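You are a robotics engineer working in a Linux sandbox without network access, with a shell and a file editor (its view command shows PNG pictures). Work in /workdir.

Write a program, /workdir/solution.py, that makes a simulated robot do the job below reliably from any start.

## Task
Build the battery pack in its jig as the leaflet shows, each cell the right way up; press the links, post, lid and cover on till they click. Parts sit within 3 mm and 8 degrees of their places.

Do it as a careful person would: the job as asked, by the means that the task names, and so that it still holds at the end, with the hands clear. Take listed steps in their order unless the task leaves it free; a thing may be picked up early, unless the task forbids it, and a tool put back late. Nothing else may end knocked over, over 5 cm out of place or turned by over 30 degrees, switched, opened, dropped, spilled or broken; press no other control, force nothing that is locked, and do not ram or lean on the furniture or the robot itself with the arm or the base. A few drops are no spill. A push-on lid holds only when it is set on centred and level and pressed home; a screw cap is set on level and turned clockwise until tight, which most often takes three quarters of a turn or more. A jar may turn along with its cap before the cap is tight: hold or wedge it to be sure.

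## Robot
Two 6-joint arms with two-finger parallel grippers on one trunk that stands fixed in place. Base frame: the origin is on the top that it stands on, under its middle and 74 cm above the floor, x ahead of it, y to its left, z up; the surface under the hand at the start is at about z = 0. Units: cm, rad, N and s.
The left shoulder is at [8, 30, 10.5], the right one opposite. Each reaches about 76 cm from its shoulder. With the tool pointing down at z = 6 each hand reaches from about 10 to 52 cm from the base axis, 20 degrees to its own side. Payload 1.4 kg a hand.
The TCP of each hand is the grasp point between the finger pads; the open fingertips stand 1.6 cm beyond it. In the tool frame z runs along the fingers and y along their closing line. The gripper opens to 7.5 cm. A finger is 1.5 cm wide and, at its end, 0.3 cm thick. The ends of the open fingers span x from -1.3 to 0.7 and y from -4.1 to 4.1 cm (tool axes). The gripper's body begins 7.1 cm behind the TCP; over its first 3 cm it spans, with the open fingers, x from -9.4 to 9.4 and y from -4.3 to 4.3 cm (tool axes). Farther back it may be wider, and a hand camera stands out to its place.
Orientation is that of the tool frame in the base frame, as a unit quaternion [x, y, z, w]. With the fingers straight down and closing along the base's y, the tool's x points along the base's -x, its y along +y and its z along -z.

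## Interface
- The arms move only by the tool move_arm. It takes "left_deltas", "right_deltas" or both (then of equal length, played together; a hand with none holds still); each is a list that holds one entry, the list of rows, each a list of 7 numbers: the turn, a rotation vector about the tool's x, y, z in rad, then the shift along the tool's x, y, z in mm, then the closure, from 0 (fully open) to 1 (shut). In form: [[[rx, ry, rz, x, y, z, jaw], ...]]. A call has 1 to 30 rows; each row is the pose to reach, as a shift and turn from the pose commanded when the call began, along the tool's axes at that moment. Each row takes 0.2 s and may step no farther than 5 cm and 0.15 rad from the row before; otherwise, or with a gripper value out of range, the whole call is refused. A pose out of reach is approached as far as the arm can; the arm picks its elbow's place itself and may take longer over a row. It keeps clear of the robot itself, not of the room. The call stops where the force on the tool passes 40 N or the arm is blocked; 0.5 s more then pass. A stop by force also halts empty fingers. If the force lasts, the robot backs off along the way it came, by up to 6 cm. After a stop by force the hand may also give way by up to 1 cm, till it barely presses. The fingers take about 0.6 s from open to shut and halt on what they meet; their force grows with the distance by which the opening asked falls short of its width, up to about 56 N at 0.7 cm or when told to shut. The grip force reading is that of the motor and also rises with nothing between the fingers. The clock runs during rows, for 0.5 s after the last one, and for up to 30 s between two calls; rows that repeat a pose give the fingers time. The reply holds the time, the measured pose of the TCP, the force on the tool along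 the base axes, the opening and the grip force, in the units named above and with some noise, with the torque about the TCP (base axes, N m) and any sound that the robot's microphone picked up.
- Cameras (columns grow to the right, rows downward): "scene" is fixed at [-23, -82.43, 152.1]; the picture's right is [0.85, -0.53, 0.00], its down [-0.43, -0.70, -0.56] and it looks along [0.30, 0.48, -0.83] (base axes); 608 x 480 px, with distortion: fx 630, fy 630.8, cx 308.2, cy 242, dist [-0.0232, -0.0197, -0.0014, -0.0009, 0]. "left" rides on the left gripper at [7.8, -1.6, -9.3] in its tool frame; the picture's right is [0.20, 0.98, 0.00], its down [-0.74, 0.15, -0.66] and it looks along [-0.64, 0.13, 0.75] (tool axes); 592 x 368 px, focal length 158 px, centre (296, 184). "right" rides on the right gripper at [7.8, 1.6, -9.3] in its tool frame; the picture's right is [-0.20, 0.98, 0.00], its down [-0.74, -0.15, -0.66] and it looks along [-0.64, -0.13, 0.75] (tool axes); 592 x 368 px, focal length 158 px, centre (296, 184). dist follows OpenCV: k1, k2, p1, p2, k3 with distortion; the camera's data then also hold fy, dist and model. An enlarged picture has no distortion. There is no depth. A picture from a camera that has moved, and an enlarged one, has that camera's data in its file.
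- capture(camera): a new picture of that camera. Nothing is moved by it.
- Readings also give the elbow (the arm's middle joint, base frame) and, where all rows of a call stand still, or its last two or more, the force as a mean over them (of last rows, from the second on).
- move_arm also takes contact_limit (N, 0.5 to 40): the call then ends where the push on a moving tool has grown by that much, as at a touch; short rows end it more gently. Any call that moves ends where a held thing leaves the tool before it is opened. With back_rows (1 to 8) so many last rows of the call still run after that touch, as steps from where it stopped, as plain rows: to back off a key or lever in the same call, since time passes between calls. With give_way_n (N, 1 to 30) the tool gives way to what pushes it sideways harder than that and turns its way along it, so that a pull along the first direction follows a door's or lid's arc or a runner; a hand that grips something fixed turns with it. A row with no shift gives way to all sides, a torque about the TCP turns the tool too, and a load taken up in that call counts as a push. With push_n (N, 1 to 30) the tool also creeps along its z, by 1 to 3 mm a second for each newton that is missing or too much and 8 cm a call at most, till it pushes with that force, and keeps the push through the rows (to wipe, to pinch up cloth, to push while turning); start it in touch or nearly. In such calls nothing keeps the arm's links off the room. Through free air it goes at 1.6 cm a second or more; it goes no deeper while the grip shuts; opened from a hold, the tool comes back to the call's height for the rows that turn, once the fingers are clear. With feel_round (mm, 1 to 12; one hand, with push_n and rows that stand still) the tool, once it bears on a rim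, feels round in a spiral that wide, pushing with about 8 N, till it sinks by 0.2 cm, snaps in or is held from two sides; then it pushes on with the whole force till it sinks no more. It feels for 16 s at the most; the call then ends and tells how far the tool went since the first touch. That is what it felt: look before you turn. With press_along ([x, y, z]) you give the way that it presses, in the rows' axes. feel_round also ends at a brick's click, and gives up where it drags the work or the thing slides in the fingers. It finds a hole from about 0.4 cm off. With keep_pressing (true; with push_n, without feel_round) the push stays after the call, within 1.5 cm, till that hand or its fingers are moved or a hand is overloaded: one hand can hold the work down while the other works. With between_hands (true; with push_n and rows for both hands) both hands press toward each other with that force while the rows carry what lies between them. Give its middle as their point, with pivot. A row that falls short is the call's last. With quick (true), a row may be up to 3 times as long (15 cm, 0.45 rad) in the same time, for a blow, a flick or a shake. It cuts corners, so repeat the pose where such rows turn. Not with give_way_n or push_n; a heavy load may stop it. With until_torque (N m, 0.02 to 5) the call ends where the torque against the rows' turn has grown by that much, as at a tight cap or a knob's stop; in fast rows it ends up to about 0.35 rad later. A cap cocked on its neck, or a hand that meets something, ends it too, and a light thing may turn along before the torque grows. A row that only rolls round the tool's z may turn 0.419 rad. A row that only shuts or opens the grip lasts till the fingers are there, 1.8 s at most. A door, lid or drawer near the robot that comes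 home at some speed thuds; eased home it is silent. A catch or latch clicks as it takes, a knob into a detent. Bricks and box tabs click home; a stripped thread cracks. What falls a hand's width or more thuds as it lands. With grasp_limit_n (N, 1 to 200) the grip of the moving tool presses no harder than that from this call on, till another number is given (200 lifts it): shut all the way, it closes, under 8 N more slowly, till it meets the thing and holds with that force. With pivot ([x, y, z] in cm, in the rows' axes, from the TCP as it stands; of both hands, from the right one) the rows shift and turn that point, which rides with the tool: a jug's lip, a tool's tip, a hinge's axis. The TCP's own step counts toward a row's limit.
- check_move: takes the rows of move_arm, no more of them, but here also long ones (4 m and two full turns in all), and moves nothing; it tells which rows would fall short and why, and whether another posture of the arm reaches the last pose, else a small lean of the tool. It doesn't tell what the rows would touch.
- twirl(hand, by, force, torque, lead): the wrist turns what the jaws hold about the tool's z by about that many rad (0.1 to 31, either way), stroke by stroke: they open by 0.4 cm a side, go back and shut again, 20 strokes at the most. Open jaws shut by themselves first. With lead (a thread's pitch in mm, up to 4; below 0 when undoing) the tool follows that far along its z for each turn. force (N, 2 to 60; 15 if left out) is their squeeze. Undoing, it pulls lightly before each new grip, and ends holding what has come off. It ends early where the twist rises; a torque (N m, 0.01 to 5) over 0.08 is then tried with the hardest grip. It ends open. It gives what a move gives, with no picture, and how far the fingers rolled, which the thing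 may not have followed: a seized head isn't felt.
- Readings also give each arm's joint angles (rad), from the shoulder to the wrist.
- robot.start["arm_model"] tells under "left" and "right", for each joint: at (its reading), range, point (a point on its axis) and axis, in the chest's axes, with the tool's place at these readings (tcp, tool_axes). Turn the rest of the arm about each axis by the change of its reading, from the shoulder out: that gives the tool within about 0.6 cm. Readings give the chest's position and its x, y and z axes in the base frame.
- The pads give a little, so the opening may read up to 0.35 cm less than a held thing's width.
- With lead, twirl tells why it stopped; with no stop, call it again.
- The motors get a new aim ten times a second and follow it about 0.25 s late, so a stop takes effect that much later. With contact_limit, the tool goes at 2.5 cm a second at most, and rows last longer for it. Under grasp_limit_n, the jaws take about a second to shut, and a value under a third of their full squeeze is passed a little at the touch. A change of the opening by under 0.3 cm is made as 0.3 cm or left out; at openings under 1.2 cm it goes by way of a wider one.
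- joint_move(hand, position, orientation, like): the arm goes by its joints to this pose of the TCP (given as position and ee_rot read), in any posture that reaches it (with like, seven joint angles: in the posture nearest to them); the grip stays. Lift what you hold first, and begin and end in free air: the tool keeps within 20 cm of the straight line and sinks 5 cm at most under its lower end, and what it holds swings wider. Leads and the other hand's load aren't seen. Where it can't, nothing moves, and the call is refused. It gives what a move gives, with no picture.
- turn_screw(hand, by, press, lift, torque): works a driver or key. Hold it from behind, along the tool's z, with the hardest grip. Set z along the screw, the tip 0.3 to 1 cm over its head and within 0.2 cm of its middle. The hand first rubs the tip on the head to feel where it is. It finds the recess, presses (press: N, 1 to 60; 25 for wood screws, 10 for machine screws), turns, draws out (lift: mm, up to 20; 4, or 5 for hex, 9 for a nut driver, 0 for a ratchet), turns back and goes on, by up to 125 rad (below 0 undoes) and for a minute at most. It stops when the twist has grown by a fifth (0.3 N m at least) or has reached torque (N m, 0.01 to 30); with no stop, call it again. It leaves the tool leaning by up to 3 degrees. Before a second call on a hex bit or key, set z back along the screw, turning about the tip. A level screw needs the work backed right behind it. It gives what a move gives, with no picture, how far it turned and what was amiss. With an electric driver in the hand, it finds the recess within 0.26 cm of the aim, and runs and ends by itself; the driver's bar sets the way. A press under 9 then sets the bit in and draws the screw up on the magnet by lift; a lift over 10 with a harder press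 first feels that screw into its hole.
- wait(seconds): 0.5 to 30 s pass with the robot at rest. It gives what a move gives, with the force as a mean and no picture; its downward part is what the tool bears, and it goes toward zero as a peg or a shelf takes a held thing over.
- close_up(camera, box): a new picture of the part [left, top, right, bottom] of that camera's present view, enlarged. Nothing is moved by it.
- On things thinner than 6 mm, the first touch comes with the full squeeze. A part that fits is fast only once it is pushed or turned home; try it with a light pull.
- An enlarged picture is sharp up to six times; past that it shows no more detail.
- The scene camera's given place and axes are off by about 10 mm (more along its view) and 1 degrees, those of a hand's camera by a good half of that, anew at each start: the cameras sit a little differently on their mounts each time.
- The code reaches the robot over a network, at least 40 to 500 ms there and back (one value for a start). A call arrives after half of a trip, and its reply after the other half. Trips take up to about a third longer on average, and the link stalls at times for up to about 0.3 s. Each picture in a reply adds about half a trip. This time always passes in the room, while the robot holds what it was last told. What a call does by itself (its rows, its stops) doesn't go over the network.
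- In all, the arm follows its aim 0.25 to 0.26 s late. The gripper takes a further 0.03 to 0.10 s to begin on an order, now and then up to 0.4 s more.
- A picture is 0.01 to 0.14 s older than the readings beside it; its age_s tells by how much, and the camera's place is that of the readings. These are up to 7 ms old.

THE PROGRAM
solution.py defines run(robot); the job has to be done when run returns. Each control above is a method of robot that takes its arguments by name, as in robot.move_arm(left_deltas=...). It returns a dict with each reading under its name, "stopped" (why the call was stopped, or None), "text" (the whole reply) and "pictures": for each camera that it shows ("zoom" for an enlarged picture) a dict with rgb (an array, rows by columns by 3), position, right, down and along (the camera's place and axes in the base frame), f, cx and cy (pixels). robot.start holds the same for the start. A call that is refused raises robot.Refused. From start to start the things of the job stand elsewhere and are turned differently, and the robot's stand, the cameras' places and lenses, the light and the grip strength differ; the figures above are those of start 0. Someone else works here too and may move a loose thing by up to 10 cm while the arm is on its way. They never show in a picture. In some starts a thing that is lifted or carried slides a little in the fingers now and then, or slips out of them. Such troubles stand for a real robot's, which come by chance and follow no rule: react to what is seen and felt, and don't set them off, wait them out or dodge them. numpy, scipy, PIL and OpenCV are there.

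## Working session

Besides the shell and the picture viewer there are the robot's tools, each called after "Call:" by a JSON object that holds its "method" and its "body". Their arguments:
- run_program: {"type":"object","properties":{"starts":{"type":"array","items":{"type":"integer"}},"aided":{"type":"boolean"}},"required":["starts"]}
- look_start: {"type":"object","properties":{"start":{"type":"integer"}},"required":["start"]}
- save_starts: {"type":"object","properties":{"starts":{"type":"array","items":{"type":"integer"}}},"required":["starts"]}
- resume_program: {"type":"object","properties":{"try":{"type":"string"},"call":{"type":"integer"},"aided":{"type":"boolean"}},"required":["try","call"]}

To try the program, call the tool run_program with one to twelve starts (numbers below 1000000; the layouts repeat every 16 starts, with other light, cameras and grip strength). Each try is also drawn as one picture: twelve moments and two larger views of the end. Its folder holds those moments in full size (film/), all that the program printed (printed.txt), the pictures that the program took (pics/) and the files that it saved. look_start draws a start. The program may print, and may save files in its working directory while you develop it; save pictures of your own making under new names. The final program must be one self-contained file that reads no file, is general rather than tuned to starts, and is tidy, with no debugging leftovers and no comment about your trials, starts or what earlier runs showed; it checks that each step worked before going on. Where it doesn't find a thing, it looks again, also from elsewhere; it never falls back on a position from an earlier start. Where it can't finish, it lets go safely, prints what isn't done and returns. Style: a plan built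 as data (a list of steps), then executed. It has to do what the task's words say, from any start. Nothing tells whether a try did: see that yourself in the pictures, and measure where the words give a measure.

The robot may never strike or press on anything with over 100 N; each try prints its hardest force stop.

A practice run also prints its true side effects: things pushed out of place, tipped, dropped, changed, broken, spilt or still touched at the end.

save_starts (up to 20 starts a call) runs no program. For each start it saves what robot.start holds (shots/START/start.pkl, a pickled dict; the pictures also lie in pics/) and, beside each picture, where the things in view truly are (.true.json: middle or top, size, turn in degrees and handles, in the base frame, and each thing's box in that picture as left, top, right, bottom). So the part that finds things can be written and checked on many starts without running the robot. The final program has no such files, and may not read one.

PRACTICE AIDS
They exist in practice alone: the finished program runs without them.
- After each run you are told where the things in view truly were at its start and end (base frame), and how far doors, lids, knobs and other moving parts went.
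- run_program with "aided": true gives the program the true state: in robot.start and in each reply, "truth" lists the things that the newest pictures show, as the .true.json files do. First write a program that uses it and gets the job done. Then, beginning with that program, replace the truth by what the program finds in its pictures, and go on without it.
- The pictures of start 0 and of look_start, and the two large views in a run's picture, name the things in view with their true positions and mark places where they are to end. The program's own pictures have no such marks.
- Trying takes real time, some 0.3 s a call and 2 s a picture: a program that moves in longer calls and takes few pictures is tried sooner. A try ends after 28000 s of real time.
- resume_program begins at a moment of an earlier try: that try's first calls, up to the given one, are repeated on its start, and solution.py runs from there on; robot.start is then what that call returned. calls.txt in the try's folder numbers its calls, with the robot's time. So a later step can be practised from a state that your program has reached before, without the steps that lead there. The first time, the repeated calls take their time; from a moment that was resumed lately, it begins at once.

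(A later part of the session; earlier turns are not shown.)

```bash
cd /workdir && cat src/i_skills.py src/j_plan.py dev/hooks.py
```

```text
# ---------------------------------------------------------------- doing the work

# Looks over the bench, as (heading, radius, height, roll): the ring is always taken, the rest while things are missing.
RING = [(heading, TUCKED_RADIUS, TUCKED_HEIGHT, 0) for heading in (1.25, 0.65, 0.05, -0.55)]
FARTHER = [(0.95, 32, 15, 0), (0.35, 32, 15, 0), (-0.25, 32, 15, 0), (-0.85, 28, 15, 0),
           (0.1, 38, 14, 1.5), (0.7, 38, 14, -1.5), (0.9, 22, 17, 1.7), (-0.2, 22, 17, -1.7)]
PARKED = -0.55
ATTEMPTS = 12


@dataclass
class Step:
    """Sets a part on its seat, a pose in the axes of the thing that takes it. The part is guided from
    the entry height down, and may be let go at one of the drops above its seat."""
    name: str
    kind: Kind
    onto: Kind
    seat: np.ndarray
    entry: float
    clicks: bool = False
    drops: tuple = (0.0,)


def nearest_twin(kind, pose, grip, tool):
    """Of the tool poses that hold a part at this pose, the one most like a given one."""
    options = pose @ kind.twins @ grip
    return options[length(offset(tool, options)[:, :3]).argmin()]


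class Builder(Sight):
    """Carries out steps."""

    def __init__(self, robot):
        super().__init__(robot)
        self.ground = Ground()

    def planner(self):
        standing = [thing for thing in self.known() if not isinstance(thing.holder, Arm)]
        return Planner(self.arms, Relief(self.ground, standing))

    def park(self, arm):
        if np.abs(arm.joints - tucked(arm, PARKED)).max() > 0.1:
            arm.follow(self.planner().route(arm, tucked(arm, PARKED)))

    def travel(self, arm, joints):
        for other in self.arms:
            if other is not arm:
                self.park(other)
        arm.follow(self.planner().route(arm, joints))

    def view(self, arm):
        """Takes in all that the camera shows: landmarks, things that have gone, things that were missing."""
        picture = self.picture(arm)
        self.ground.pictures.append((arm, arm.joints, picture))
        distances = {thing: length(thing.middle() - arm.eye()[:3, 3]) for thing in self.known()}
        for thing, distance in distances.items():
            if thing.kind is not CELL and distance < 60 and self.in_view(arm, picture, thing)[0] > 0.5:
                if not self.tied(arm):
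                    self.look(arm, thing)
                elif not thing.kind.grasps and distance < 45:
                    self.look(arm, thing, picture)
        if self.tied(arm):
            for thing in [thing for thing, distance in distances.items() if thing.loose and distance < 30]:
                share, paint = self.in_view(arm, picture, thing)
                if share > 0.7 and paint < 0.1:
                    self.find_again(arm, thing)
            self.discover(arm, picture)

    def find_again(self, arm, thing):
        """Measures a loose thing afresh; it counts as missing if it is not about where it was."""
        self.lay(thing, thing.pose)
        seen = self.look(arm, thing)
        pose, thing.pose = thing.pose, None
        if seen and not self.taken(arm, thing.kind, pose):
            thing.pose = pose
        return thing.pose is not None

    def begin(self):
        for arm in self.arms:
            arm.follow([tucked(arm, PARKED / 2)])
        for arm in self.arms[::-1]:
            self.calibrate(arm)
            arm.open_to(0)
            for heading, *_ in RING:
                arm.follow([tucked(arm, heading)])
                self.view(arm)
        self.search(KINDS, FARTHER)

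    def search(self, kinds, looks):
        for arm in self.arms[::-1]:
            for look in looks:
                if not any(self.missing(kind) for kind in kinds):
                    return
                try:
                    arm.open_to(0)
                    self.travel(arm, backward(arm.side, over_table(arm.side, *look)))
                    self.view(arm)
                except Trouble:
                    continue

    def take(self, move):
        """Picks a thing up, unless a look from above shows that the plan no longer fits."""
        arm, thing, grasp = move.arm, move.thing, move.grasp
        self.travel(arm, raised(arm, arm.joints_for(move.tool), move.tool[Z, 3] + 7))
        arm.open_to(grasp.width + OPEN_TO_TAKE)
        self.view(arm)
        if thing.pose is None or length(thing.middle() - move.tool[:3, 3]) > thing.shape.radius + 3:
            return
        if not self.find_again(arm, thing):
            return self.view(arm)
        tool = nearest_twin(thing.kind, thing.place(), grasp.pose, move.tool)
        step = offset(move.tool, tool)
        cost = self.planner().tool_costs(arm, tool[None], grasp.width + OPEN_TO_TAKE, RETREAT)[0]
        if length(step[:3]) > 0.4 or length(step[3:]) > 3 or not np.isfinite(cost):
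            return
        arm.follow([arm.joints_for(shift(z=RETREAT) @ tool)])
        if not arm.slide(tool, contact_limit=9) and arm.place()[Z, 3] - tool[Z, 3] > 0.4:
            raise Trouble(f"the fingers met something on their way to the {thing.kind.name}")
        arm.reach(tool, 0.18)
        arm.open_to(0)
        if abs(arm.gap - grasp.width) > 0.5:
            arm.open_to(grasp.width + OPEN_TO_TAKE)
            raise Trouble(f"the fingers missed the {thing.kind.name}")
        arm.held, arm.width, thing.holder, thing.pose = thing, grasp.width, arm, inverse(grasp.pose)
        arm.rise(RETREAT)
        self.look_in_hand(arm)

    def look_in_hand(self, arm, picture=None):
        thing, pose = arm.held, arm.held.pose
        for slack in (1, 4):
            self.unsure(thing, pose, (0.02, 0.05 * slack, 0.02), (0.2 * slack, 0.05, 0.2 * slack))
            if self.look(arm, thing, picture):
                return
        raise Trouble(f"the {thing.kind.name} does not show in the fingers")

    def let_go(self, arm):
        thing, pose = arm.held, arm.held.place()
        arm.held = None
        self.lay(thing, pose)
        arm.relax()
        arm.open_to(arm.width + OPEN_TO_LEAVE)
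        arm.rise(RETREAT)
        return thing

    def set_down(self, move):
        """Leaves the held thing on the table."""
        arm, thing = move.arm, move.thing
        self.travel(arm, arm.joints_for(shift(z=RETREAT) @ move.tool))
        self.look_in_hand(arm)
        tool = nearest_twin(thing.kind, move.target, inverse(thing.pose), move.tool)
        arm.slide(shift(z=0.6) @ tool)
        arm.slide(shift(z=-0.25) @ tool, pace=0.3, free=False)
        self.let_go(arm)
        self.lay(thing, move.target)

    def look_at_pack(self, arm, holder):
        """Measures the thing that takes a part, and gives the picture."""
        base = self.one(BASE) if holder.kind is not JIG else holder
        picture = self.picture(arm, np.concatenate([carry(one.place(), one.shape.corners) for one in (base, holder)]))
        self.belief.loosen(holder, np.diag([0.001] * 3 + [0.02] * 3) ** 2 * bool(holder.holder))
        if not self.look(arm, holder, picture) and not self.look(arm, holder):
            raise Trouble(f"the {holder.kind.name} does not show clearly")
        return picture

    def insert(self, move, step):
        """Lines the held part up over its seat, guides it in and presses it home."""
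        arm, thing, holder = move.arm, move.thing, self.one(step.onto)
        hover = self.planner().hover(thing.kind, move.target)
        self.travel(arm, arm.joints_for(shift(z=hover - move.drop) @ move.tool))
        for _ in range(3):
            self.look_at_pack(arm, holder)
            self.look_in_hand(arm)
            seat = nearest_twin(thing.kind, holder.place() @ step.seat, inverse(thing.pose), move.tool)
            arm.clicked = False
            arm.slide(shift(z=hover - 0.5) @ seat)
            arm.reach(shift(z=hover - 0.5) @ seat, 0.13)
            if self.ease_down(arm, seat, step.entry - 0.35 if step.clicks else move.drop + 0.12):
                break
            arm.slide(shift(z=hover) @ seat)
        else:
            raise Trouble(f"the {thing.kind.name} does not go in")
        if step.clicks:
            self.press(arm, seat)
        self.let_go(arm)
        thing.holder, thing.pose = holder, step.seat

    @staticmethod
    def ease_down(arm, seat, goal):
        """Works the held part down to this height over its seat with a light push, stirring where it sticks."""
        stir, height = 0.0, arm.place()[Z, 3] - seat[Z, 3]
        while height > goal and stir < 0.8:
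            before, lower = height, max(height - 0.8, goal - 0.25)
            if stir:
                arm.lean(shift(z=lower - 0.3) @ seat, stir)
            else:
                arm.slide(shift(z=lower) @ seat, pace=0.4, free=False)
            height = arm.place()[Z, 3] - seat[Z, 3]
            stir = 0.0 if before - height > 0.3 else max(stir + 0.12, 0.25)
        return height <= goal

    @staticmethod
    def press(arm, seat):
        """Pushes down harder and harder till something clicks."""
        for depth in np.arange(0.5, 5.1, 0.5):
            if not arm.clicked:
                arm.lean(shift(z=-depth) @ seat)

    def inspect(self, arm, thing, step):
        """How far above its seat a part stands."""
        arm.follow([raised(arm, arm.joints, arm.place()[Z, 3] + 3)])
        self.unsure(thing, step.seat, (0.02, 0.02, 0.02), (0.06, 0.06, 0.4))
        self.look_at_pack(arm, thing.holder)
        if not self.look(arm, thing):
            thing.pose = thing.holder = None
            raise Trouble(f"the {thing.kind.name} is not where it was put")
        return thing.pose[Z, 3] - step.seat[Z, 3]

    def advance(self, step):
        """Makes one move toward a step's end; tells whether the step is done."""
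        held = [arm.held for arm in self.arms if arm.held]
        if not held:
            self.search((step.kind, step.onto), RING + FARTHER)
        things = held or [thing for thing in self.known() if thing.kind is step.kind and thing.loose]
        if not things or self.missing(step.onto):
            raise Trouble(f"the {step.kind.name} or its place is not to be found")
        move = self.planner().next_move(things, Goal(self.one(step.onto).place() @ step.seat, step.drops))
        if not held:
            self.take(move)
        elif not move.final:
            self.set_down(move)
        else:
            self.insert(move, step)
            self.inspect(move.arm, move.thing, step)
            return True
        return False

    def accomplish(self, step):
        for _ in range(ATTEMPTS):
            if self.advance(step):
                return
        raise Trouble("too many tries")


# ---------------------------------------------------------------- the plan

HOLE_FLOOR, CELL_TOP = 0.3, 4.6
PLUS_UP = [hole for number, hole in enumerate(HOLES) if number % 4 in (1, 2)]
MINUS_UP = [hole for hole in HOLES if hole not in PLUS_UP]
CELL_DROPS = (0.0, 1.45, 1.8)

PLAN = [
    Step("base into the jig", BASE, JIG, shift(z=0.2), entry=1.0),
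    Step("heat sensor into its hole", SENSOR, BASE, shift(*SENSOR_HOLE, HOLE_FLOOR), entry=2.7, drops=(0.0, 1.0)),
    *[Step(f"plus-up cell {number}", CELL, BASE, shift(*hole, HOLE_FLOOR), entry=2.7, drops=CELL_DROPS)
      for number, hole in enumerate(PLUS_UP, 1)],
    *[Step(f"minus-up cell {number}", CELL, BASE, shift(*hole, CELL_TOP) @ FLIPPED, entry=2.7, drops=CELL_DROPS)
      for number, hole in enumerate(MINUS_UP, 1)],
    *[Step(f"link {number}", LINK, BASE, shift(*fin, CELL_TOP), entry=0.8, clicks=True)
      for number, fin in enumerate(LINK_FINS, 1)],
    Step("terminal post", POST, BASE, shift(*POST_FIN, CELL_TOP), entry=0.8, clicks=True),
    Step("lid", LID, BASE, shift(z=2.47), entry=3.0, clicks=True),
    Step("contact cover", COVER, POST, shift(z=2.6), entry=2.0, clicks=True),
]


def run(robot):
    builder, to_do = Builder(robot), list(PLAN)
    try:
        builder.begin()
        while to_do:
            builder.accomplish(to_do[0])
            to_do.pop(0)
    except (Trouble, robot.Refused) as trouble:
        print(f"Stopped: {trouble}. Not done: {', '.join(step.name for step in to_do)}.")


# ================================================================ development only
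import pickle, time, os
np.set_printoptions(precision=2, suppress=True, linewidth=220)
_out = open('out.txt', 'w'); _count = itertools.count(); os.makedirs('dbg', exist_ok=True); DEV = {}
def dbg(*a): print(*a, file=_out, flush=True)
def brief(T): return '(%.2f %.2f %.2f y%.1f t%.1f)' % (*T[:3, 3], math.degrees(math.atan2(T[1, 0], T[0, 0]) if abs(T[2, 2]) > .5 else math.atan2(T[1, 2], T[0, 2])), math.degrees(math.acos(np.clip(T[2, 2], -1, 1))))
_measure = Sight.measure
def measure(self, arm, picture, thing, others=None):
    s = _measure(self, arm, picture, thing, others); n = next(_count)
    im = np.ascontiguousarray(picture.rgb[:, :, ::-1]); oth = self.others(arm, thing) if others is None else others
    exp = s.pose @ inverse(nudge(s.evidence[2]))
    for M, col, sp in ((exp, (0, 255, 255), 12), (s.pose, (255, 0, 255), 4)):
        for u, v in np.rint(picture.project(carry(M, picture.outline(thing.shape, M, oth, sp)[0]))).astype(int): im[v, u:u + 2] = col
    text = '%d %s %s e%.2f p%.2f' % (n, arm.side[0], thing.kind.name, s.edges, s.paint)
    cv2.putText(im, text, (3, 14), 0, .5, (0, 255, 255), 1); cv2.imwrite('dbg/%04d.jpg' % n, im)
    dbg('  M', text, 'OK' if s.good else '--', brief(arm.eye() @ s.pose), 'step', s.evidence[2] * [57.3, 57.3, 57.3, 10, 10, 10])
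    return s
Sight.measure = measure
def save(w, name):
    r = w.robot; w.robot = None
    for a in w.arms: a.robot = None
    w.planner()
    st = dict(arms=[{k: v for k, v in a.__dict__.items() if k not in ('held',)} for a in w.arms], spread=w.belief.spread, heights=w.ground.heights,
              things=[(t.pose, None if t.holder is None else ('arm', w.arms.index(t.holder)) if t.holder in w.arms else ('thing', w.things.index(t.holder))) for t in w.things])
    pickle.dump(st, open(name, 'wb')); w.robot = r
    for a in w.arms: a.robot = r
_note = Arm.note
def note(self, reply):
    _note(self, reply); DEV['reply'] = reply
    if reply.get('truth'): DEV['truth'] = reply['truth']
Arm.note = note
_play = Arm.play
def play(self, rows, **o):
    try: return _play(self, rows, **o)
    finally:
        r = DEV['reply']; P = self.place(); snd = [l for l in r['text'].split('\n') if any(k in l for k in ('sound', 'click', 'thud', 'heard'))]
        dbg('  P %s t%.0f n%d' % (self.side[0], r['t'], len(rows)), P[:3, 3], 'off', (P[:3, 3] - self.place(rows[-1] if DEV.get('want') is None else DEV['want'])[:3, 3]) * 10, 'c' if DEV.pop('want', None) is None else 'w', 'F', np.round(r[self.side + '_ft_force']), 'g%.2f' % self.gap, (r['stopped'] or '')[:150].replace('the force on the tool changed by as much as was asked; the commanded pose now lies on the row', 'TOUCH')[:110], *snd)
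Arm.play = play
def traced(cls, name, show):
    f = getattr(cls, name)
    def g(self, *a, **k):
        t = time.process_time()
        try: r = f(self, *a, **k)
        except Trouble as e: dbg('TROUBLE in', name, e); raise
        s = show(self, a, r)
        if s is not None: dbg(name.upper(), s, 'cpu %.1f/%.0f' % (time.process_time() - t, time.process_time()))
        return r
    setattr(cls, name, g)
traced(Planner, 'next_move', lambda s, a, m: '%s %s %s w%.1f tool %s tilt %.0f %s drop %.2f final %s' % (m.arm.side, m.thing.kind.name, brief(m.thing.place()), m.grasp.width, m.tool[:3, 3], math.degrees(math.acos(min(1, -m.tool[2, 2]))), '' if m.target is None else brief(m.target), m.drop, m.final))
traced(Builder, 'view', lambda s, a, r: 'missing ' + ' '.join(t.kind.name for t in s.things if t.pose is None))
traced(Builder, 'inspect', lambda s, a, r: '%s %s' % (a[2].name, offset(a[2].seat, a[1].pose) * [57.3, 57.3, 57.3, 10, 10, 10]))
traced(Builder, 'accomplish', lambda s, a, r: save(s, 'state_%02d.pkl' % [x.name for x in PLAN].index(a[0].name)) or a[0].name + ' ' + '=' * 30)
traced(Builder, 'begin', lambda s, a, r: save(s, 'state.pkl') or '')
_lead = Arm.lead
def lead(self, rows, *a, **o):
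    DEV['want'] = rows[-1] if len(rows) <= 30 else None
    return _lead(self, rows, *a, **o)
Arm.lead = lead
```

```bash
cd /workdir && cat src/d_vision.py src/f_sight.py
```

```text
# ---------------------------------------------------------------- vision

# For each paint: its palest and deepest tint (log of red and of blue over green), the
# scatter of the tint, and the range of its log brightness against the table's.
PAINTS = {
    "teal": ((-0.55, -0.07), (-1.5, -0.12), 0.07, (-2.2, 0.5)),
    "green": ((-0.45, -0.55), (-0.85, -0.8), 0.1, (-1.8, 0.5)),
    "wood": ((0.2, -0.33), (0.36, -0.7), 0.04, (-1.0, 0.7)),
    "yellow": ((0.18, -0.7), (0.27, -2.1), 0.045, (-1.3, 0.7)),
    "orange": ((0.4, -0.55), (0.68, -1.5), 0.06, (-1.2, 0.6)),
    "red": ((0.6, -0.08), (1.6, -0.25), 0.1, (-1.6, 0.4)),
    "steel": ((0.0, 0.02), (-0.04, 0.14), 0.04, (-0.9, 0.5)),
    "metal": ((0.0, 0.0), (-0.03, 0.1), 0.05, (-1.0, 1.2)),
    "white": ((0.0, 0.0), (0.05, -0.08), 0.04, (0.1, 1.2)),
    "black": ((0.0, 0.02), (-0.06, -0.03), 0.06, (-3.0, -0.2)),
    "hole": ((0.0, 0.0), (-0.6, -0.1), 0.15, (-4.0, -1.4)),
}
RANDOM = np.random.default_rng(0)


def disc(radius):
    return cv2.getStructuringElement(cv2.MORPH_ELLIPSE, (2 * int(radius) + 1,) * 2)


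def tints(rgb):
    logs = np.log(cv2.GaussianBlur(rgb.astype(np.float32), (0, 0), 0.7) + 6)
    return np.dstack([logs[..., 0] - logs[..., 1], logs[..., 2] - logs[..., 1], logs.mean(2)])


def paint_distance(tint, pale, deep, spread, brightness):
    along = np.float32(deep) - np.float32(pale)
    away = tint[..., :2] - np.float32(pale)
    away -= np.clip(away @ along / (along @ along + 1e-9), 0, 1)[..., None] * along
    outside = tint[..., 2] - np.clip(tint[..., 2], *brightness)
    return np.sqrt((away[..., 0] ** 2 + away[..., 1] ** 2) / spread ** 2 + (outside / 0.12) ** 2)


class Picture:
    """One picture of a hand camera; all poses given to it are in the camera's axes."""

    def __init__(self, data, balance, table):
        self.rgb, self.focal = data["rgb"], data["f"]
        self.centre = np.array([data["cx"], data["cy"]]) - 0.5
        self.size = np.array(self.rgb.shape[1::-1])
        self.smooth = cv2.GaussianBlur(self.rgb.astype(np.float32), (0, 0), 0.7)
        self.tint = tints(self.rgb) - np.float32(balance)
        self.off_table = paint_distance(self.tint, table * 0.85, table * 1.3, 0.04, (-1.4, 0.6))
        self.covered = np.zeros(self.rgb.shape[:2], bool)
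        self.scores = {}

    def project(self, points):
        return self.focal * points[..., :2] / np.maximum(points[..., 2:], 0.5) + self.centre

    def rays(self, pixels):
        return np.c_[(pixels - self.centre) / self.focal, np.ones(len(pixels))]

    def inside(self, pixels, border=0):
        return ((pixels >= border) & (pixels <= self.size - 1 - border)).all(-1)

    def index(self, pixels):
        pixels = np.clip(np.rint(pixels), 0, self.size - 1).astype(int)
        return pixels[..., 1], pixels[..., 0]

    def mask(self, placed, grow=0):
        """The pixels that groups of solids at their poses take up."""
        mask = np.zeros(self.rgb.shape[:2], np.uint8)
        for solids, pose in placed:
            for solid in solids:
                corners = carry(pose, solid.corners)
                if (corners[:, 2] > 1).any():
                    hull = cv2.convexHull(np.rint(self.project(corners)).astype(np.int32))
                    cv2.fillConvexPoly(mask, hull, 1)
                    cv2.polylines(mask, [hull], True, 1, 1 + 2 * int(grow))
        return mask > 0

    def score(self, paint):
        """From 1 where a pixel shows this paint to -1 where it does not."""
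        if paint not in self.scores:
            distance = paint_distance(self.tint, *PAINTS[paint])
            self.scores[paint] = np.clip(np.minimum(3, self.off_table) - distance, -1, 1) * ~self.covered
        return self.scores[paint]

    def paint_match(self, shape, poses, chosen=slice(None)):
        """For each pose, the area in pixels that shows the right paint less the area that does not,
        and the whole area in view. A shape's rarer paints count more."""
        spots, paints = carry(poses, shape.spots[chosen]), shape.paints[chosen]
        normals = shape.normals[chosen] @ np.swapaxes(poses[..., :3, :3], -1, -2)
        pixels = self.project(spots)
        rows, columns = self.index(pixels)
        area = np.maximum(-(spots * normals).sum(-1), 0) / np.maximum(spots[..., 2], 2) ** 3
        area *= shape.spot_area * self.focal ** 2 * (self.inside(pixels) & ~self.covered[rows, columns])
        match = whole = np.zeros(poses.shape[:-2])
        for paint in set(paints):
            some = paints == paint
            weight = area[..., some] * (1 if paint == shape.solids[0].paint else 2)
            match = match + (weight * self.score(paint)[rows[..., some], columns[..., some]]).sum(-1)
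            whole = whole + weight.sum(-1)
        return match, whole

    def climb(self, shape, poses, steps, chosen=slice(None), tries=48, rounds=9):
        """Random search from each pose for the best match of paint; steps holds, for each, a matrix
        that turns unit noise into a likely nudge."""
        count = np.arange(len(poses))
        noise = np.zeros((len(poses), 6))
        scale = 30 / max(self.paint_match(shape, poses, chosen)[1].max(), 30)
        for size in np.geomspace(1.3, 0.06, rounds):
            trial = noise[:, None] + size * RANDOM.normal(size=(len(poses), tries, 6)) * (np.arange(tries) > 0)[:, None]
            moved = poses[:, None] @ nudge(trial @ np.swapaxes(steps, 1, 2))
            match = self.paint_match(shape, moved, chosen)[0]
            best = (match * scale - 0.25 * (trial ** 2).sum(-1)).argmax(1)
            noise = trial[count, best]
        return moved[count, best], match[count, best]

    def blur(self, shape, pose, spread):
        """By how many pixels the shape's corners may be off, for this spread of its pose."""
        corners = shape.corners[::7]
        moved = self.project(carry(pose @ nudge(0.1 * np.linalg.cholesky(spread).T), corners))
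        return 10 * np.sqrt((length(moved - self.project(carry(pose, corners))) ** 2).sum(0).mean())

    @staticmethod
    def unhidden(shape, pose, points, others, itself=True):
        seen = ~shape.hides(points, inverse(pose)[:3, 3]) if itself else np.ones(len(points), bool)
        for other, other_pose in others:
            back = inverse(other_pose)
            seen[seen] = ~other.hides(carry(back @ pose, points[seen]), back[:3, 3], 0.01)
        return seen

    def outline(self, shape, pose, others, spacing=4.0):
        """Points along the shape's visible edges, with the edges' directions."""
        edges = shape.edges
        toward = inverse(pose)[:3, 3] - edges[:, :3]
        one, other = (toward * edges[:, 6:9]).sum(1) > 0, (toward * edges[:, 9:12]).sum(1) > 0
        edges = edges[(one != other) | (one & (edges[:, 12] > 0))]
        spans = length(self.project(carry(pose, edges[:, 3:6])) - self.project(carry(pose, edges[:, :3])))
        ends = np.r_[0, np.cumsum(np.minimum(spans, 1500))]
        marks = np.arange(spacing / 2, ends[-1], spacing)
        index = np.searchsorted(ends, marks) - 1
        along = edges[index, 3:6] - edges[index, :3]
        points = edges[index, :3] + ((marks - ends[index]) / np.diff(ends)[index])[:, None] * along
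        pixels = self.project(carry(pose, points))
        keep = self.inside(pixels, 4) & ~self.covered[self.index(pixels)]
        keep[keep] = self.unhidden(shape, pose, points[keep], others)
        return points[keep], unit(along[keep])

    def nearest_edges(self, pixels, across, reach):
        """How far across each pixel the likeliest edge lies, and how clear it is (0 to 1)."""
        steps = np.arange(-reach - 1, reach + 1.01, 0.5)
        lines = pixels[:, None] + steps[:, None] * across[:, None]
        along = across[:, None, ::-1] * [-1, 1]
        profile = sum(cv2.remap(self.smooth, np.float32(lines + k * along), None, cv2.INTER_LINEAR,
                                borderMode=cv2.BORDER_REPLICATE) for k in (-1.5, 0, 1.5)) / 3
        change = profile[:, 2:] - profile[:, :-2]
        grey = change.mean(2, keepdims=True)
        slope = np.sqrt(grey[..., 0] ** 2 + 2 * ((change - grey) ** 2).sum(2))
        before, here, after, steps = slope[:, :-2], slope[:, 1:-1], slope[:, 2:], steps[2:-2]
        merit = ((here >= before) & (here > after)) * np.minimum(here, 25) * np.exp(-(steps / reach) ** 2)
        best = np.arange(len(pixels)), merit.argmax(1)
        bend = np.minimum(before[best] - 2 * here[best] + after[best], -1e-6)
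        clarity = np.clip((here[best] - 3) / 7, 0, 1) * (merit[best] > 0)
        return steps[best[1]] + np.clip(0.25 * (before[best] - after[best]) / bend, -0.5, 0.5), clarity

    def fit(self, shape, pose, expected, spread, others=()):
        """Draws the shape's edges onto the picture's, from a pose near by. Gives the pose, what the
        picture tells about it (an information matrix) and the share of the edges that were met."""
        prior = np.linalg.inv(spread)
        for turn, reach in enumerate((9, 7, 5, 4, 3, 2.5, 2, 2)):
            if turn % 3 == 0:
                points, along = self.outline(shape, pose, others)
            if len(points) < 12:
                return pose, np.zeros((6, 6)), 0.0
            pixels = self.project(carry(pose, points))
            across = unit(self.project(carry(pose, points + 0.01 * along)) - pixels)[:, ::-1] * [1, -1]
            distance, clarity = self.nearest_edges(pixels, across, reach)
            targets, scale = pixels + across * distance[:, None], max(0.9, reach / 2.5)
            for _ in range(3):
                seen = carry(pose, points)
                miss = ((self.project(seen) - targets) * across).sum(1)
                pull = np.c_[across, -(across * seen[:, :2]).sum(1) / seen[:, 2]] * self.focal / seen[:, 2:]
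                pull = pull @ pose[:3, :3]
                slopes = np.c_[np.cross(points, pull), pull]
                weights = 0.3 * clarity / (scale * (1 + (miss / scale) ** 2)) ** 2
                information = slopes.T @ (slopes * weights[:, None])
                push = slopes.T @ (weights * miss) + prior @ offset(expected, pose)
                pose = pose @ nudge(-np.linalg.solve(information + prior, push))
        return pose, information, float((clarity * (np.abs(miss) < 1.1)).mean())


# ---------------------------------------------------------------- finding and measuring

VIEW = np.array([592, 368])
POCKET_FLOOR = 0.3


@dataclass
class Sighting:
    """One fit of a thing to a picture, and what the filter needs to learn from it."""
    pose: np.ndarray
    edges: float
    paint: float
    evidence: tuple

    @property
    def merit(self):
        return self.edges + 0.5 * self.paint

    @property
    def good(self):
        return self.edges > 0.62 and self.paint > -0.1 and self.merit > 0.85


def alike(kind, first, second, turn=0.3, way=0.8):
    steps = offset(first @ kind.twins, second)
    return bool(((length(steps[:, :3]) < turn) & (length(steps[:, 3:]) < way)).any())


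class Sight:
    """What is known about the bench, and the ways of looking that keep it up to date."""

    def __init__(self, robot):
        self.robot = robot
        self.arms = [Arm(robot, side) for side in SIDES]
        self.things = [Thing(kind) for kind in KINDS for _ in range(kind.count)]
        self.belief = Belief(self.arms, self.things)

    def all(self, kind):
        return [thing for thing in self.things if thing.kind is kind]

    def one(self, kind):
        return self.all(kind)[0]

    def known(self):
        return [thing for thing in self.things if thing.pose is not None]

    def missing(self, kind):
        return [thing for thing in self.all(kind) if thing.pose is None]

    def placed(self, arm, things):
        back = inverse(arm.eye())
        return [(thing.shape, back @ thing.place()) for thing in things]

    def others(self, arm, thing):
        return self.placed(arm, [other for other in self.known() if other is not thing])

    def picture(self, arm, around=None, bare=False):
        """A picture of the arm's camera, enlarged around some points of the table if they are given."""
        self.belief.forget_play(arm)
        if around is None:
            data = self.robot.capture(camera=arm.side)["pictures"][arm.side]
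        else:
            points = carry(inverse(arm.eye()), around)
            pixels = np.clip(158.1 * points[:, :2] / np.maximum(points[:, 2:], 2) + VIEW / 2, 0, VIEW)
            half = VIEW / 2 * np.clip(((np.ptp(pixels, axis=0) + 12) / VIEW).max() * 1.1, 1 / 6, 1)
            middle = np.clip((pixels.min(0) + pixels.max(0)) / 2, half, VIEW - half)
            frame = [int(round(edge)) for edge in (*(middle - half), *(middle + half))]
            data = self.robot.close_up(camera=arm.side, box=frame)["pictures"]["zoom"]
        picture = Picture(data, arm.balance, arm.table)
        if not bare:
            solids = finger_solids(arm.gap, -6.9) + [GRIPPER_BODY]
            picture.covered = picture.mask([(solids, inverse(arm.mount()))], 1 + picture.focal / 200)
        return picture

    def calibrate(self, arm):
        """Learns the camera's colours from the grey gripper and the table, and its place from the fingers."""
        arm.open_to(FULL_GAP)
        tint = tints(self.robot.capture(camera=arm.side)["pictures"][arm.side]["rgb"])
        grey, table = (np.median(part.reshape(-1, 3), 0) for part in (tint[320:360, 270:320], tint[:150]))
        arm.balance, arm.table = np.r_[grey[:2], table[2]], (table - grey)[:2]
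        fingers = Thing(Kind("fingers", Shape(*finger_solids(arm.gap))))
        fingers.pose, fingers.holder = EYE, arm
        picture = self.picture(arm, carry(arm.place(), grid([0], [-6, 6], [2.5, -2])), bare=True)
        sighting = max((self.measure(arm, picture, fingers, []) for _ in range(3)), key=lambda one: one.merit)
        if sighting.edges < 0.7:
            raise Trouble(f"the {arm.side} camera does not show its fingers clearly")
        self.belief.learn(*sighting.evidence)

    def measure(self, arm, picture, thing, others=None):
        shape = thing.shape
        others = self.others(arm, thing) if others is None else others
        expected, slopes, spread = self.belief.expect(arm, thing)
        chosen = picture.unhidden(shape, expected, shape.spots, others, itself=False)
        best = None
        for attempt in range(3):
            start = expected
            if attempt or picture.blur(shape, expected, spread) > 3:
                start = picture.climb(shape, expected[None], np.linalg.cholesky(spread)[None], chosen)[0][0]
            pose, information, edges = picture.fit(shape, start, expected, spread, others)
            match, whole = picture.paint_match(shape, pose, picture.unhidden(shape, pose, shape.spots, others))
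            step = offset(expected, pose)
            likely = step @ np.linalg.solve(spread, step) < 45
            sighting = Sighting(pose, edges * likely, match / max(whole, 1), (slopes, spread, step, information))
            best = max(best or sighting, sighting, key=lambda one: one.merit)
            if best.edges > 0.8 or (attempt and best.paint < 0):
                break
        return best

    def look(self, arm, thing, picture=None):
        """Measures a thing that should be about where it is thought to be; tells whether it is."""
        if picture is None:
            margin = grid([-1, 1], [-1, 1], [0]) * np.sqrt(np.trace(self.belief.expect(arm, thing)[2][3:, 3:]))
            picture = self.picture(arm, (carry(thing.place(), thing.shape.corners)[:, None] + margin).reshape(-1, 3))
        sighting = self.measure(arm, picture, thing)
        if sighting.good:
            self.belief.learn(*sighting.evidence)
        return sighting.good

    def in_view(self, arm, picture, thing):
        """The share of the thing's near side that the picture can show, and how well its paint matches there."""
        shape, pose = thing.shape, inverse(arm.eye()) @ thing.place()
        spots = carry(pose, shape.spots)
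        front = (spots * (shape.normals @ pose[:3, :3].T)).sum(1) < 0
        pixels = picture.project(spots)
        shown = front & picture.inside(pixels) & ~picture.covered[picture.index(pixels)] & (spots[:, 2] > 1)
        shown[shown] = picture.unhidden(shape, pose, shape.spots[shown], self.others(arm, thing), itself=False)
        match, whole = picture.paint_match(shape, pose, shown)
        return shown.sum() / front.sum(), match / max(whole, 1)

    def tied(self, arm):
        """Whether the arm knows where it stands among the things found so far."""
        return min((np.trace(self.belief.expect(arm, thing)[2][3:, 3:]) for thing in self.known()), default=0) < 0.7

    def pockets(self, kind):
        """The floors of the pockets in which such things are laid out."""
        holder = self.one(RACK if kind is CELL else STAND)
        if kind not in (CELL, SENSOR) or holder.pose is None:
            return np.zeros((0, 3))
        return carry(holder.pose, np.array([[x, y, POCKET_FLOOR] for x, y in (POCKETS if kind is CELL else [(0, 0)])]))

    def guesses(self, arm, picture, kind, starts, slack):
        """The likeliest poses near these for a thing not yet known, going by paint alone."""
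        eye, some = arm.eye(), slice(None, None, 2)
        steps = np.array([np.kron(np.eye(2), pose[:3, :3].T) * [0, 0, 0.25, slack, slack, 0] for pose in starts])
        poses, matches = picture.climb(kind.shape, inverse(eye) @ starts, steps, some, 24, 7)
        shares = matches / np.maximum(picture.paint_match(kind.shape, poses, some)[1], 1)
        found = []
        for index in np.argsort(-shares * np.abs(matches) ** 0.5):
            pose = eye @ poses[index]
            if shares[index] > 0.1 and len(found) < 3 and not any(alike(kind, pose, other) for other in found):
                found += [] if self.taken(arm, kind, pose) else [pose]
        return found

    def taken(self, arm, kind, pose):
        """Whether a known thing could be the one that the arm sees at this pose."""
        for other in self.known():
            if other.kind is kind:
                away = carry(inverse(other.place()) @ pose, kind.shape.middle[None])[0] - kind.shape.middle
                if away @ np.linalg.solve(self.belief.expect(arm, other)[2][3:, 3:] + 0.25 * np.eye(3), away) < 10:
                    return True
        return False

    def unsure(self, thing, pose, turns, shifts):
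        """Gives a thing a pose, with likely errors along its holder's axes."""
        spread = doubt(pose, turns, shifts)
        if len(thing.kind.twins) > 2:
            spread[Z] = spread[:, Z] = 0
        thing.pose = pose
        self.belief.restart(thing, spread)

    def lay(self, thing, pose):
        thing.holder = None
        self.unsure(thing, pose, (0.004, 0.004, 0.12), (0.5, 0.5, 0.03))

    def identify(self, arm, picture, thing, starts, slack):
        """Tries to make out a missing thing about one of these poses; tells whether it did."""
        tried = []
        for pose in self.guesses(arm, picture, thing.kind, starts, slack):
            self.lay(thing, pose)
            sighting = self.measure(arm, picture, thing)
            if sighting.good and self.in_view(arm, picture, thing)[0] > 0.45:
                tried.append((sighting, pose))
        thing.pose = None
        if tried:
            sighting, pose = max(tried, key=lambda one: one[0].merit)
            if not self.taken(arm, thing.kind, arm.eye() @ sighting.pose):
                self.lay(thing, pose)
                self.belief.learn(*sighting.evidence)
        return thing.pose is not None

    def blobs(self, arm, picture, kind, paints):
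        """Points on the table for each patch of these paints that could be such a thing and that
        no known thing explains, nearest first."""
        plain_paint = kind.paint in ("steel", "black", "metal")
        alike_things = [thing for thing in self.known() if plain_paint or set(paints) & set(thing.shape.paints)]
        grow = 1 + picture.focal / 100
        explained = picture.mask([(shape.solids, pose) for shape, pose in self.placed(arm, alike_things)], grow)
        mask = np.uint8(np.any([picture.score(paint) > 0 for paint in paints], 0) & ~explained)
        count, labels, stats, _ = cv2.connectedComponentsWithStats(cv2.morphologyEx(mask, cv2.MORPH_CLOSE, disc(1)))
        eye, found = arm.eye(), []
        for label in np.flatnonzero(stats[1:, cv2.CC_STAT_AREA] > picture.focal ** 2 / 2500) + 1:
            patch = np.uint8(labels == label)
            rays = picture.rays(np.argwhere(patch)[:, ::-1]) @ eye[:3, :3].T
            if (unit(rays)[:, Z] > -0.3).any():
                continue
            depths = (kind.shape.middle[Z] * 1.3 - eye[Z, 3]) / rays[:, Z]
            points = eye[:3, 3] + rays * depths[:, None]
            size = ((depths / picture.focal) ** 2 / length(rays)).sum() / (kind.shape.spot_area * len(kind.shape.spots))
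            rim = (cv2.dilate(patch, disc(grow + 3)) > cv2.dilate(patch, disc(grow))) & ~picture.covered
            on_table = ((picture.off_table < 3) | (picture.score("wood") > 0) | explained)[rim].sum() / max(rim.sum(), 1)
            if 0.05 < size < (2 if kind is CELL else 0.7) and on_table > 0.35 and length(points.mean(0) - eye[:3, 3]) < 56:
                found.append(points)
        return sorted(found, key=lambda points: length(points.mean(0) - eye[:3, 3]))

    def find_all(self, arm, picture, kind):
        """Makes out the missing things of a kind that a close picture shows."""
        eye = arm.eye()
        for pocket in sorted(self.pockets(kind), key=lambda point: length(point - eye[:3, 3])):
            starts = shift(*pocket) @ kind.rests[:-1]
            shown = picture.inside(picture.project(carry(inverse(eye) @ starts[0], kind.shape.corners))).all()
            if shown and self.missing(kind) and not self.taken(arm, kind, starts[0]):
                self.identify(arm, picture, self.missing(kind)[0], starts, 0.15)
        for points in self.blobs(arm, picture, kind, kind.clues):
            in_rack = length(self.pockets(kind)[:, :2] - points.mean(0)[:2]).min(initial=9) < 2
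            if self.missing(kind) and not in_rack:
                starts = shift(*points.mean(0)[:2]) @ kind.lies
                self.identify(arm, picture, self.missing(kind)[0], starts, 0.5 + 0.1 * kind.shape.radius)

    def discover(self, arm, picture):
        """Takes a close look at whatever in a whole picture could be a missing thing."""
        for kind in KINDS:
            spots = []
            for _ in range(6):
                blobs = self.blobs(arm, picture, kind, kind.clues) if self.missing(kind) else []
                blobs = [points for points in blobs if all(length(points.mean(0) - spot) > 2 for spot in spots)]
                if not blobs:
                    break
                spots.append(blobs[0].mean(0))
                margin = grid([-1, 1], [-1, 1], [-1, 1]) * (1.2 + 0.1 * kind.shape.radius)
                close = self.picture(arm, (blobs[0][:, None] + margin).reshape(-1, 3))
                for wanted in (kind, CELL, SENSOR)[:3 if kind in (RACK, STAND) else 1]:
                    self.find_all(arm, close, wanted)
```

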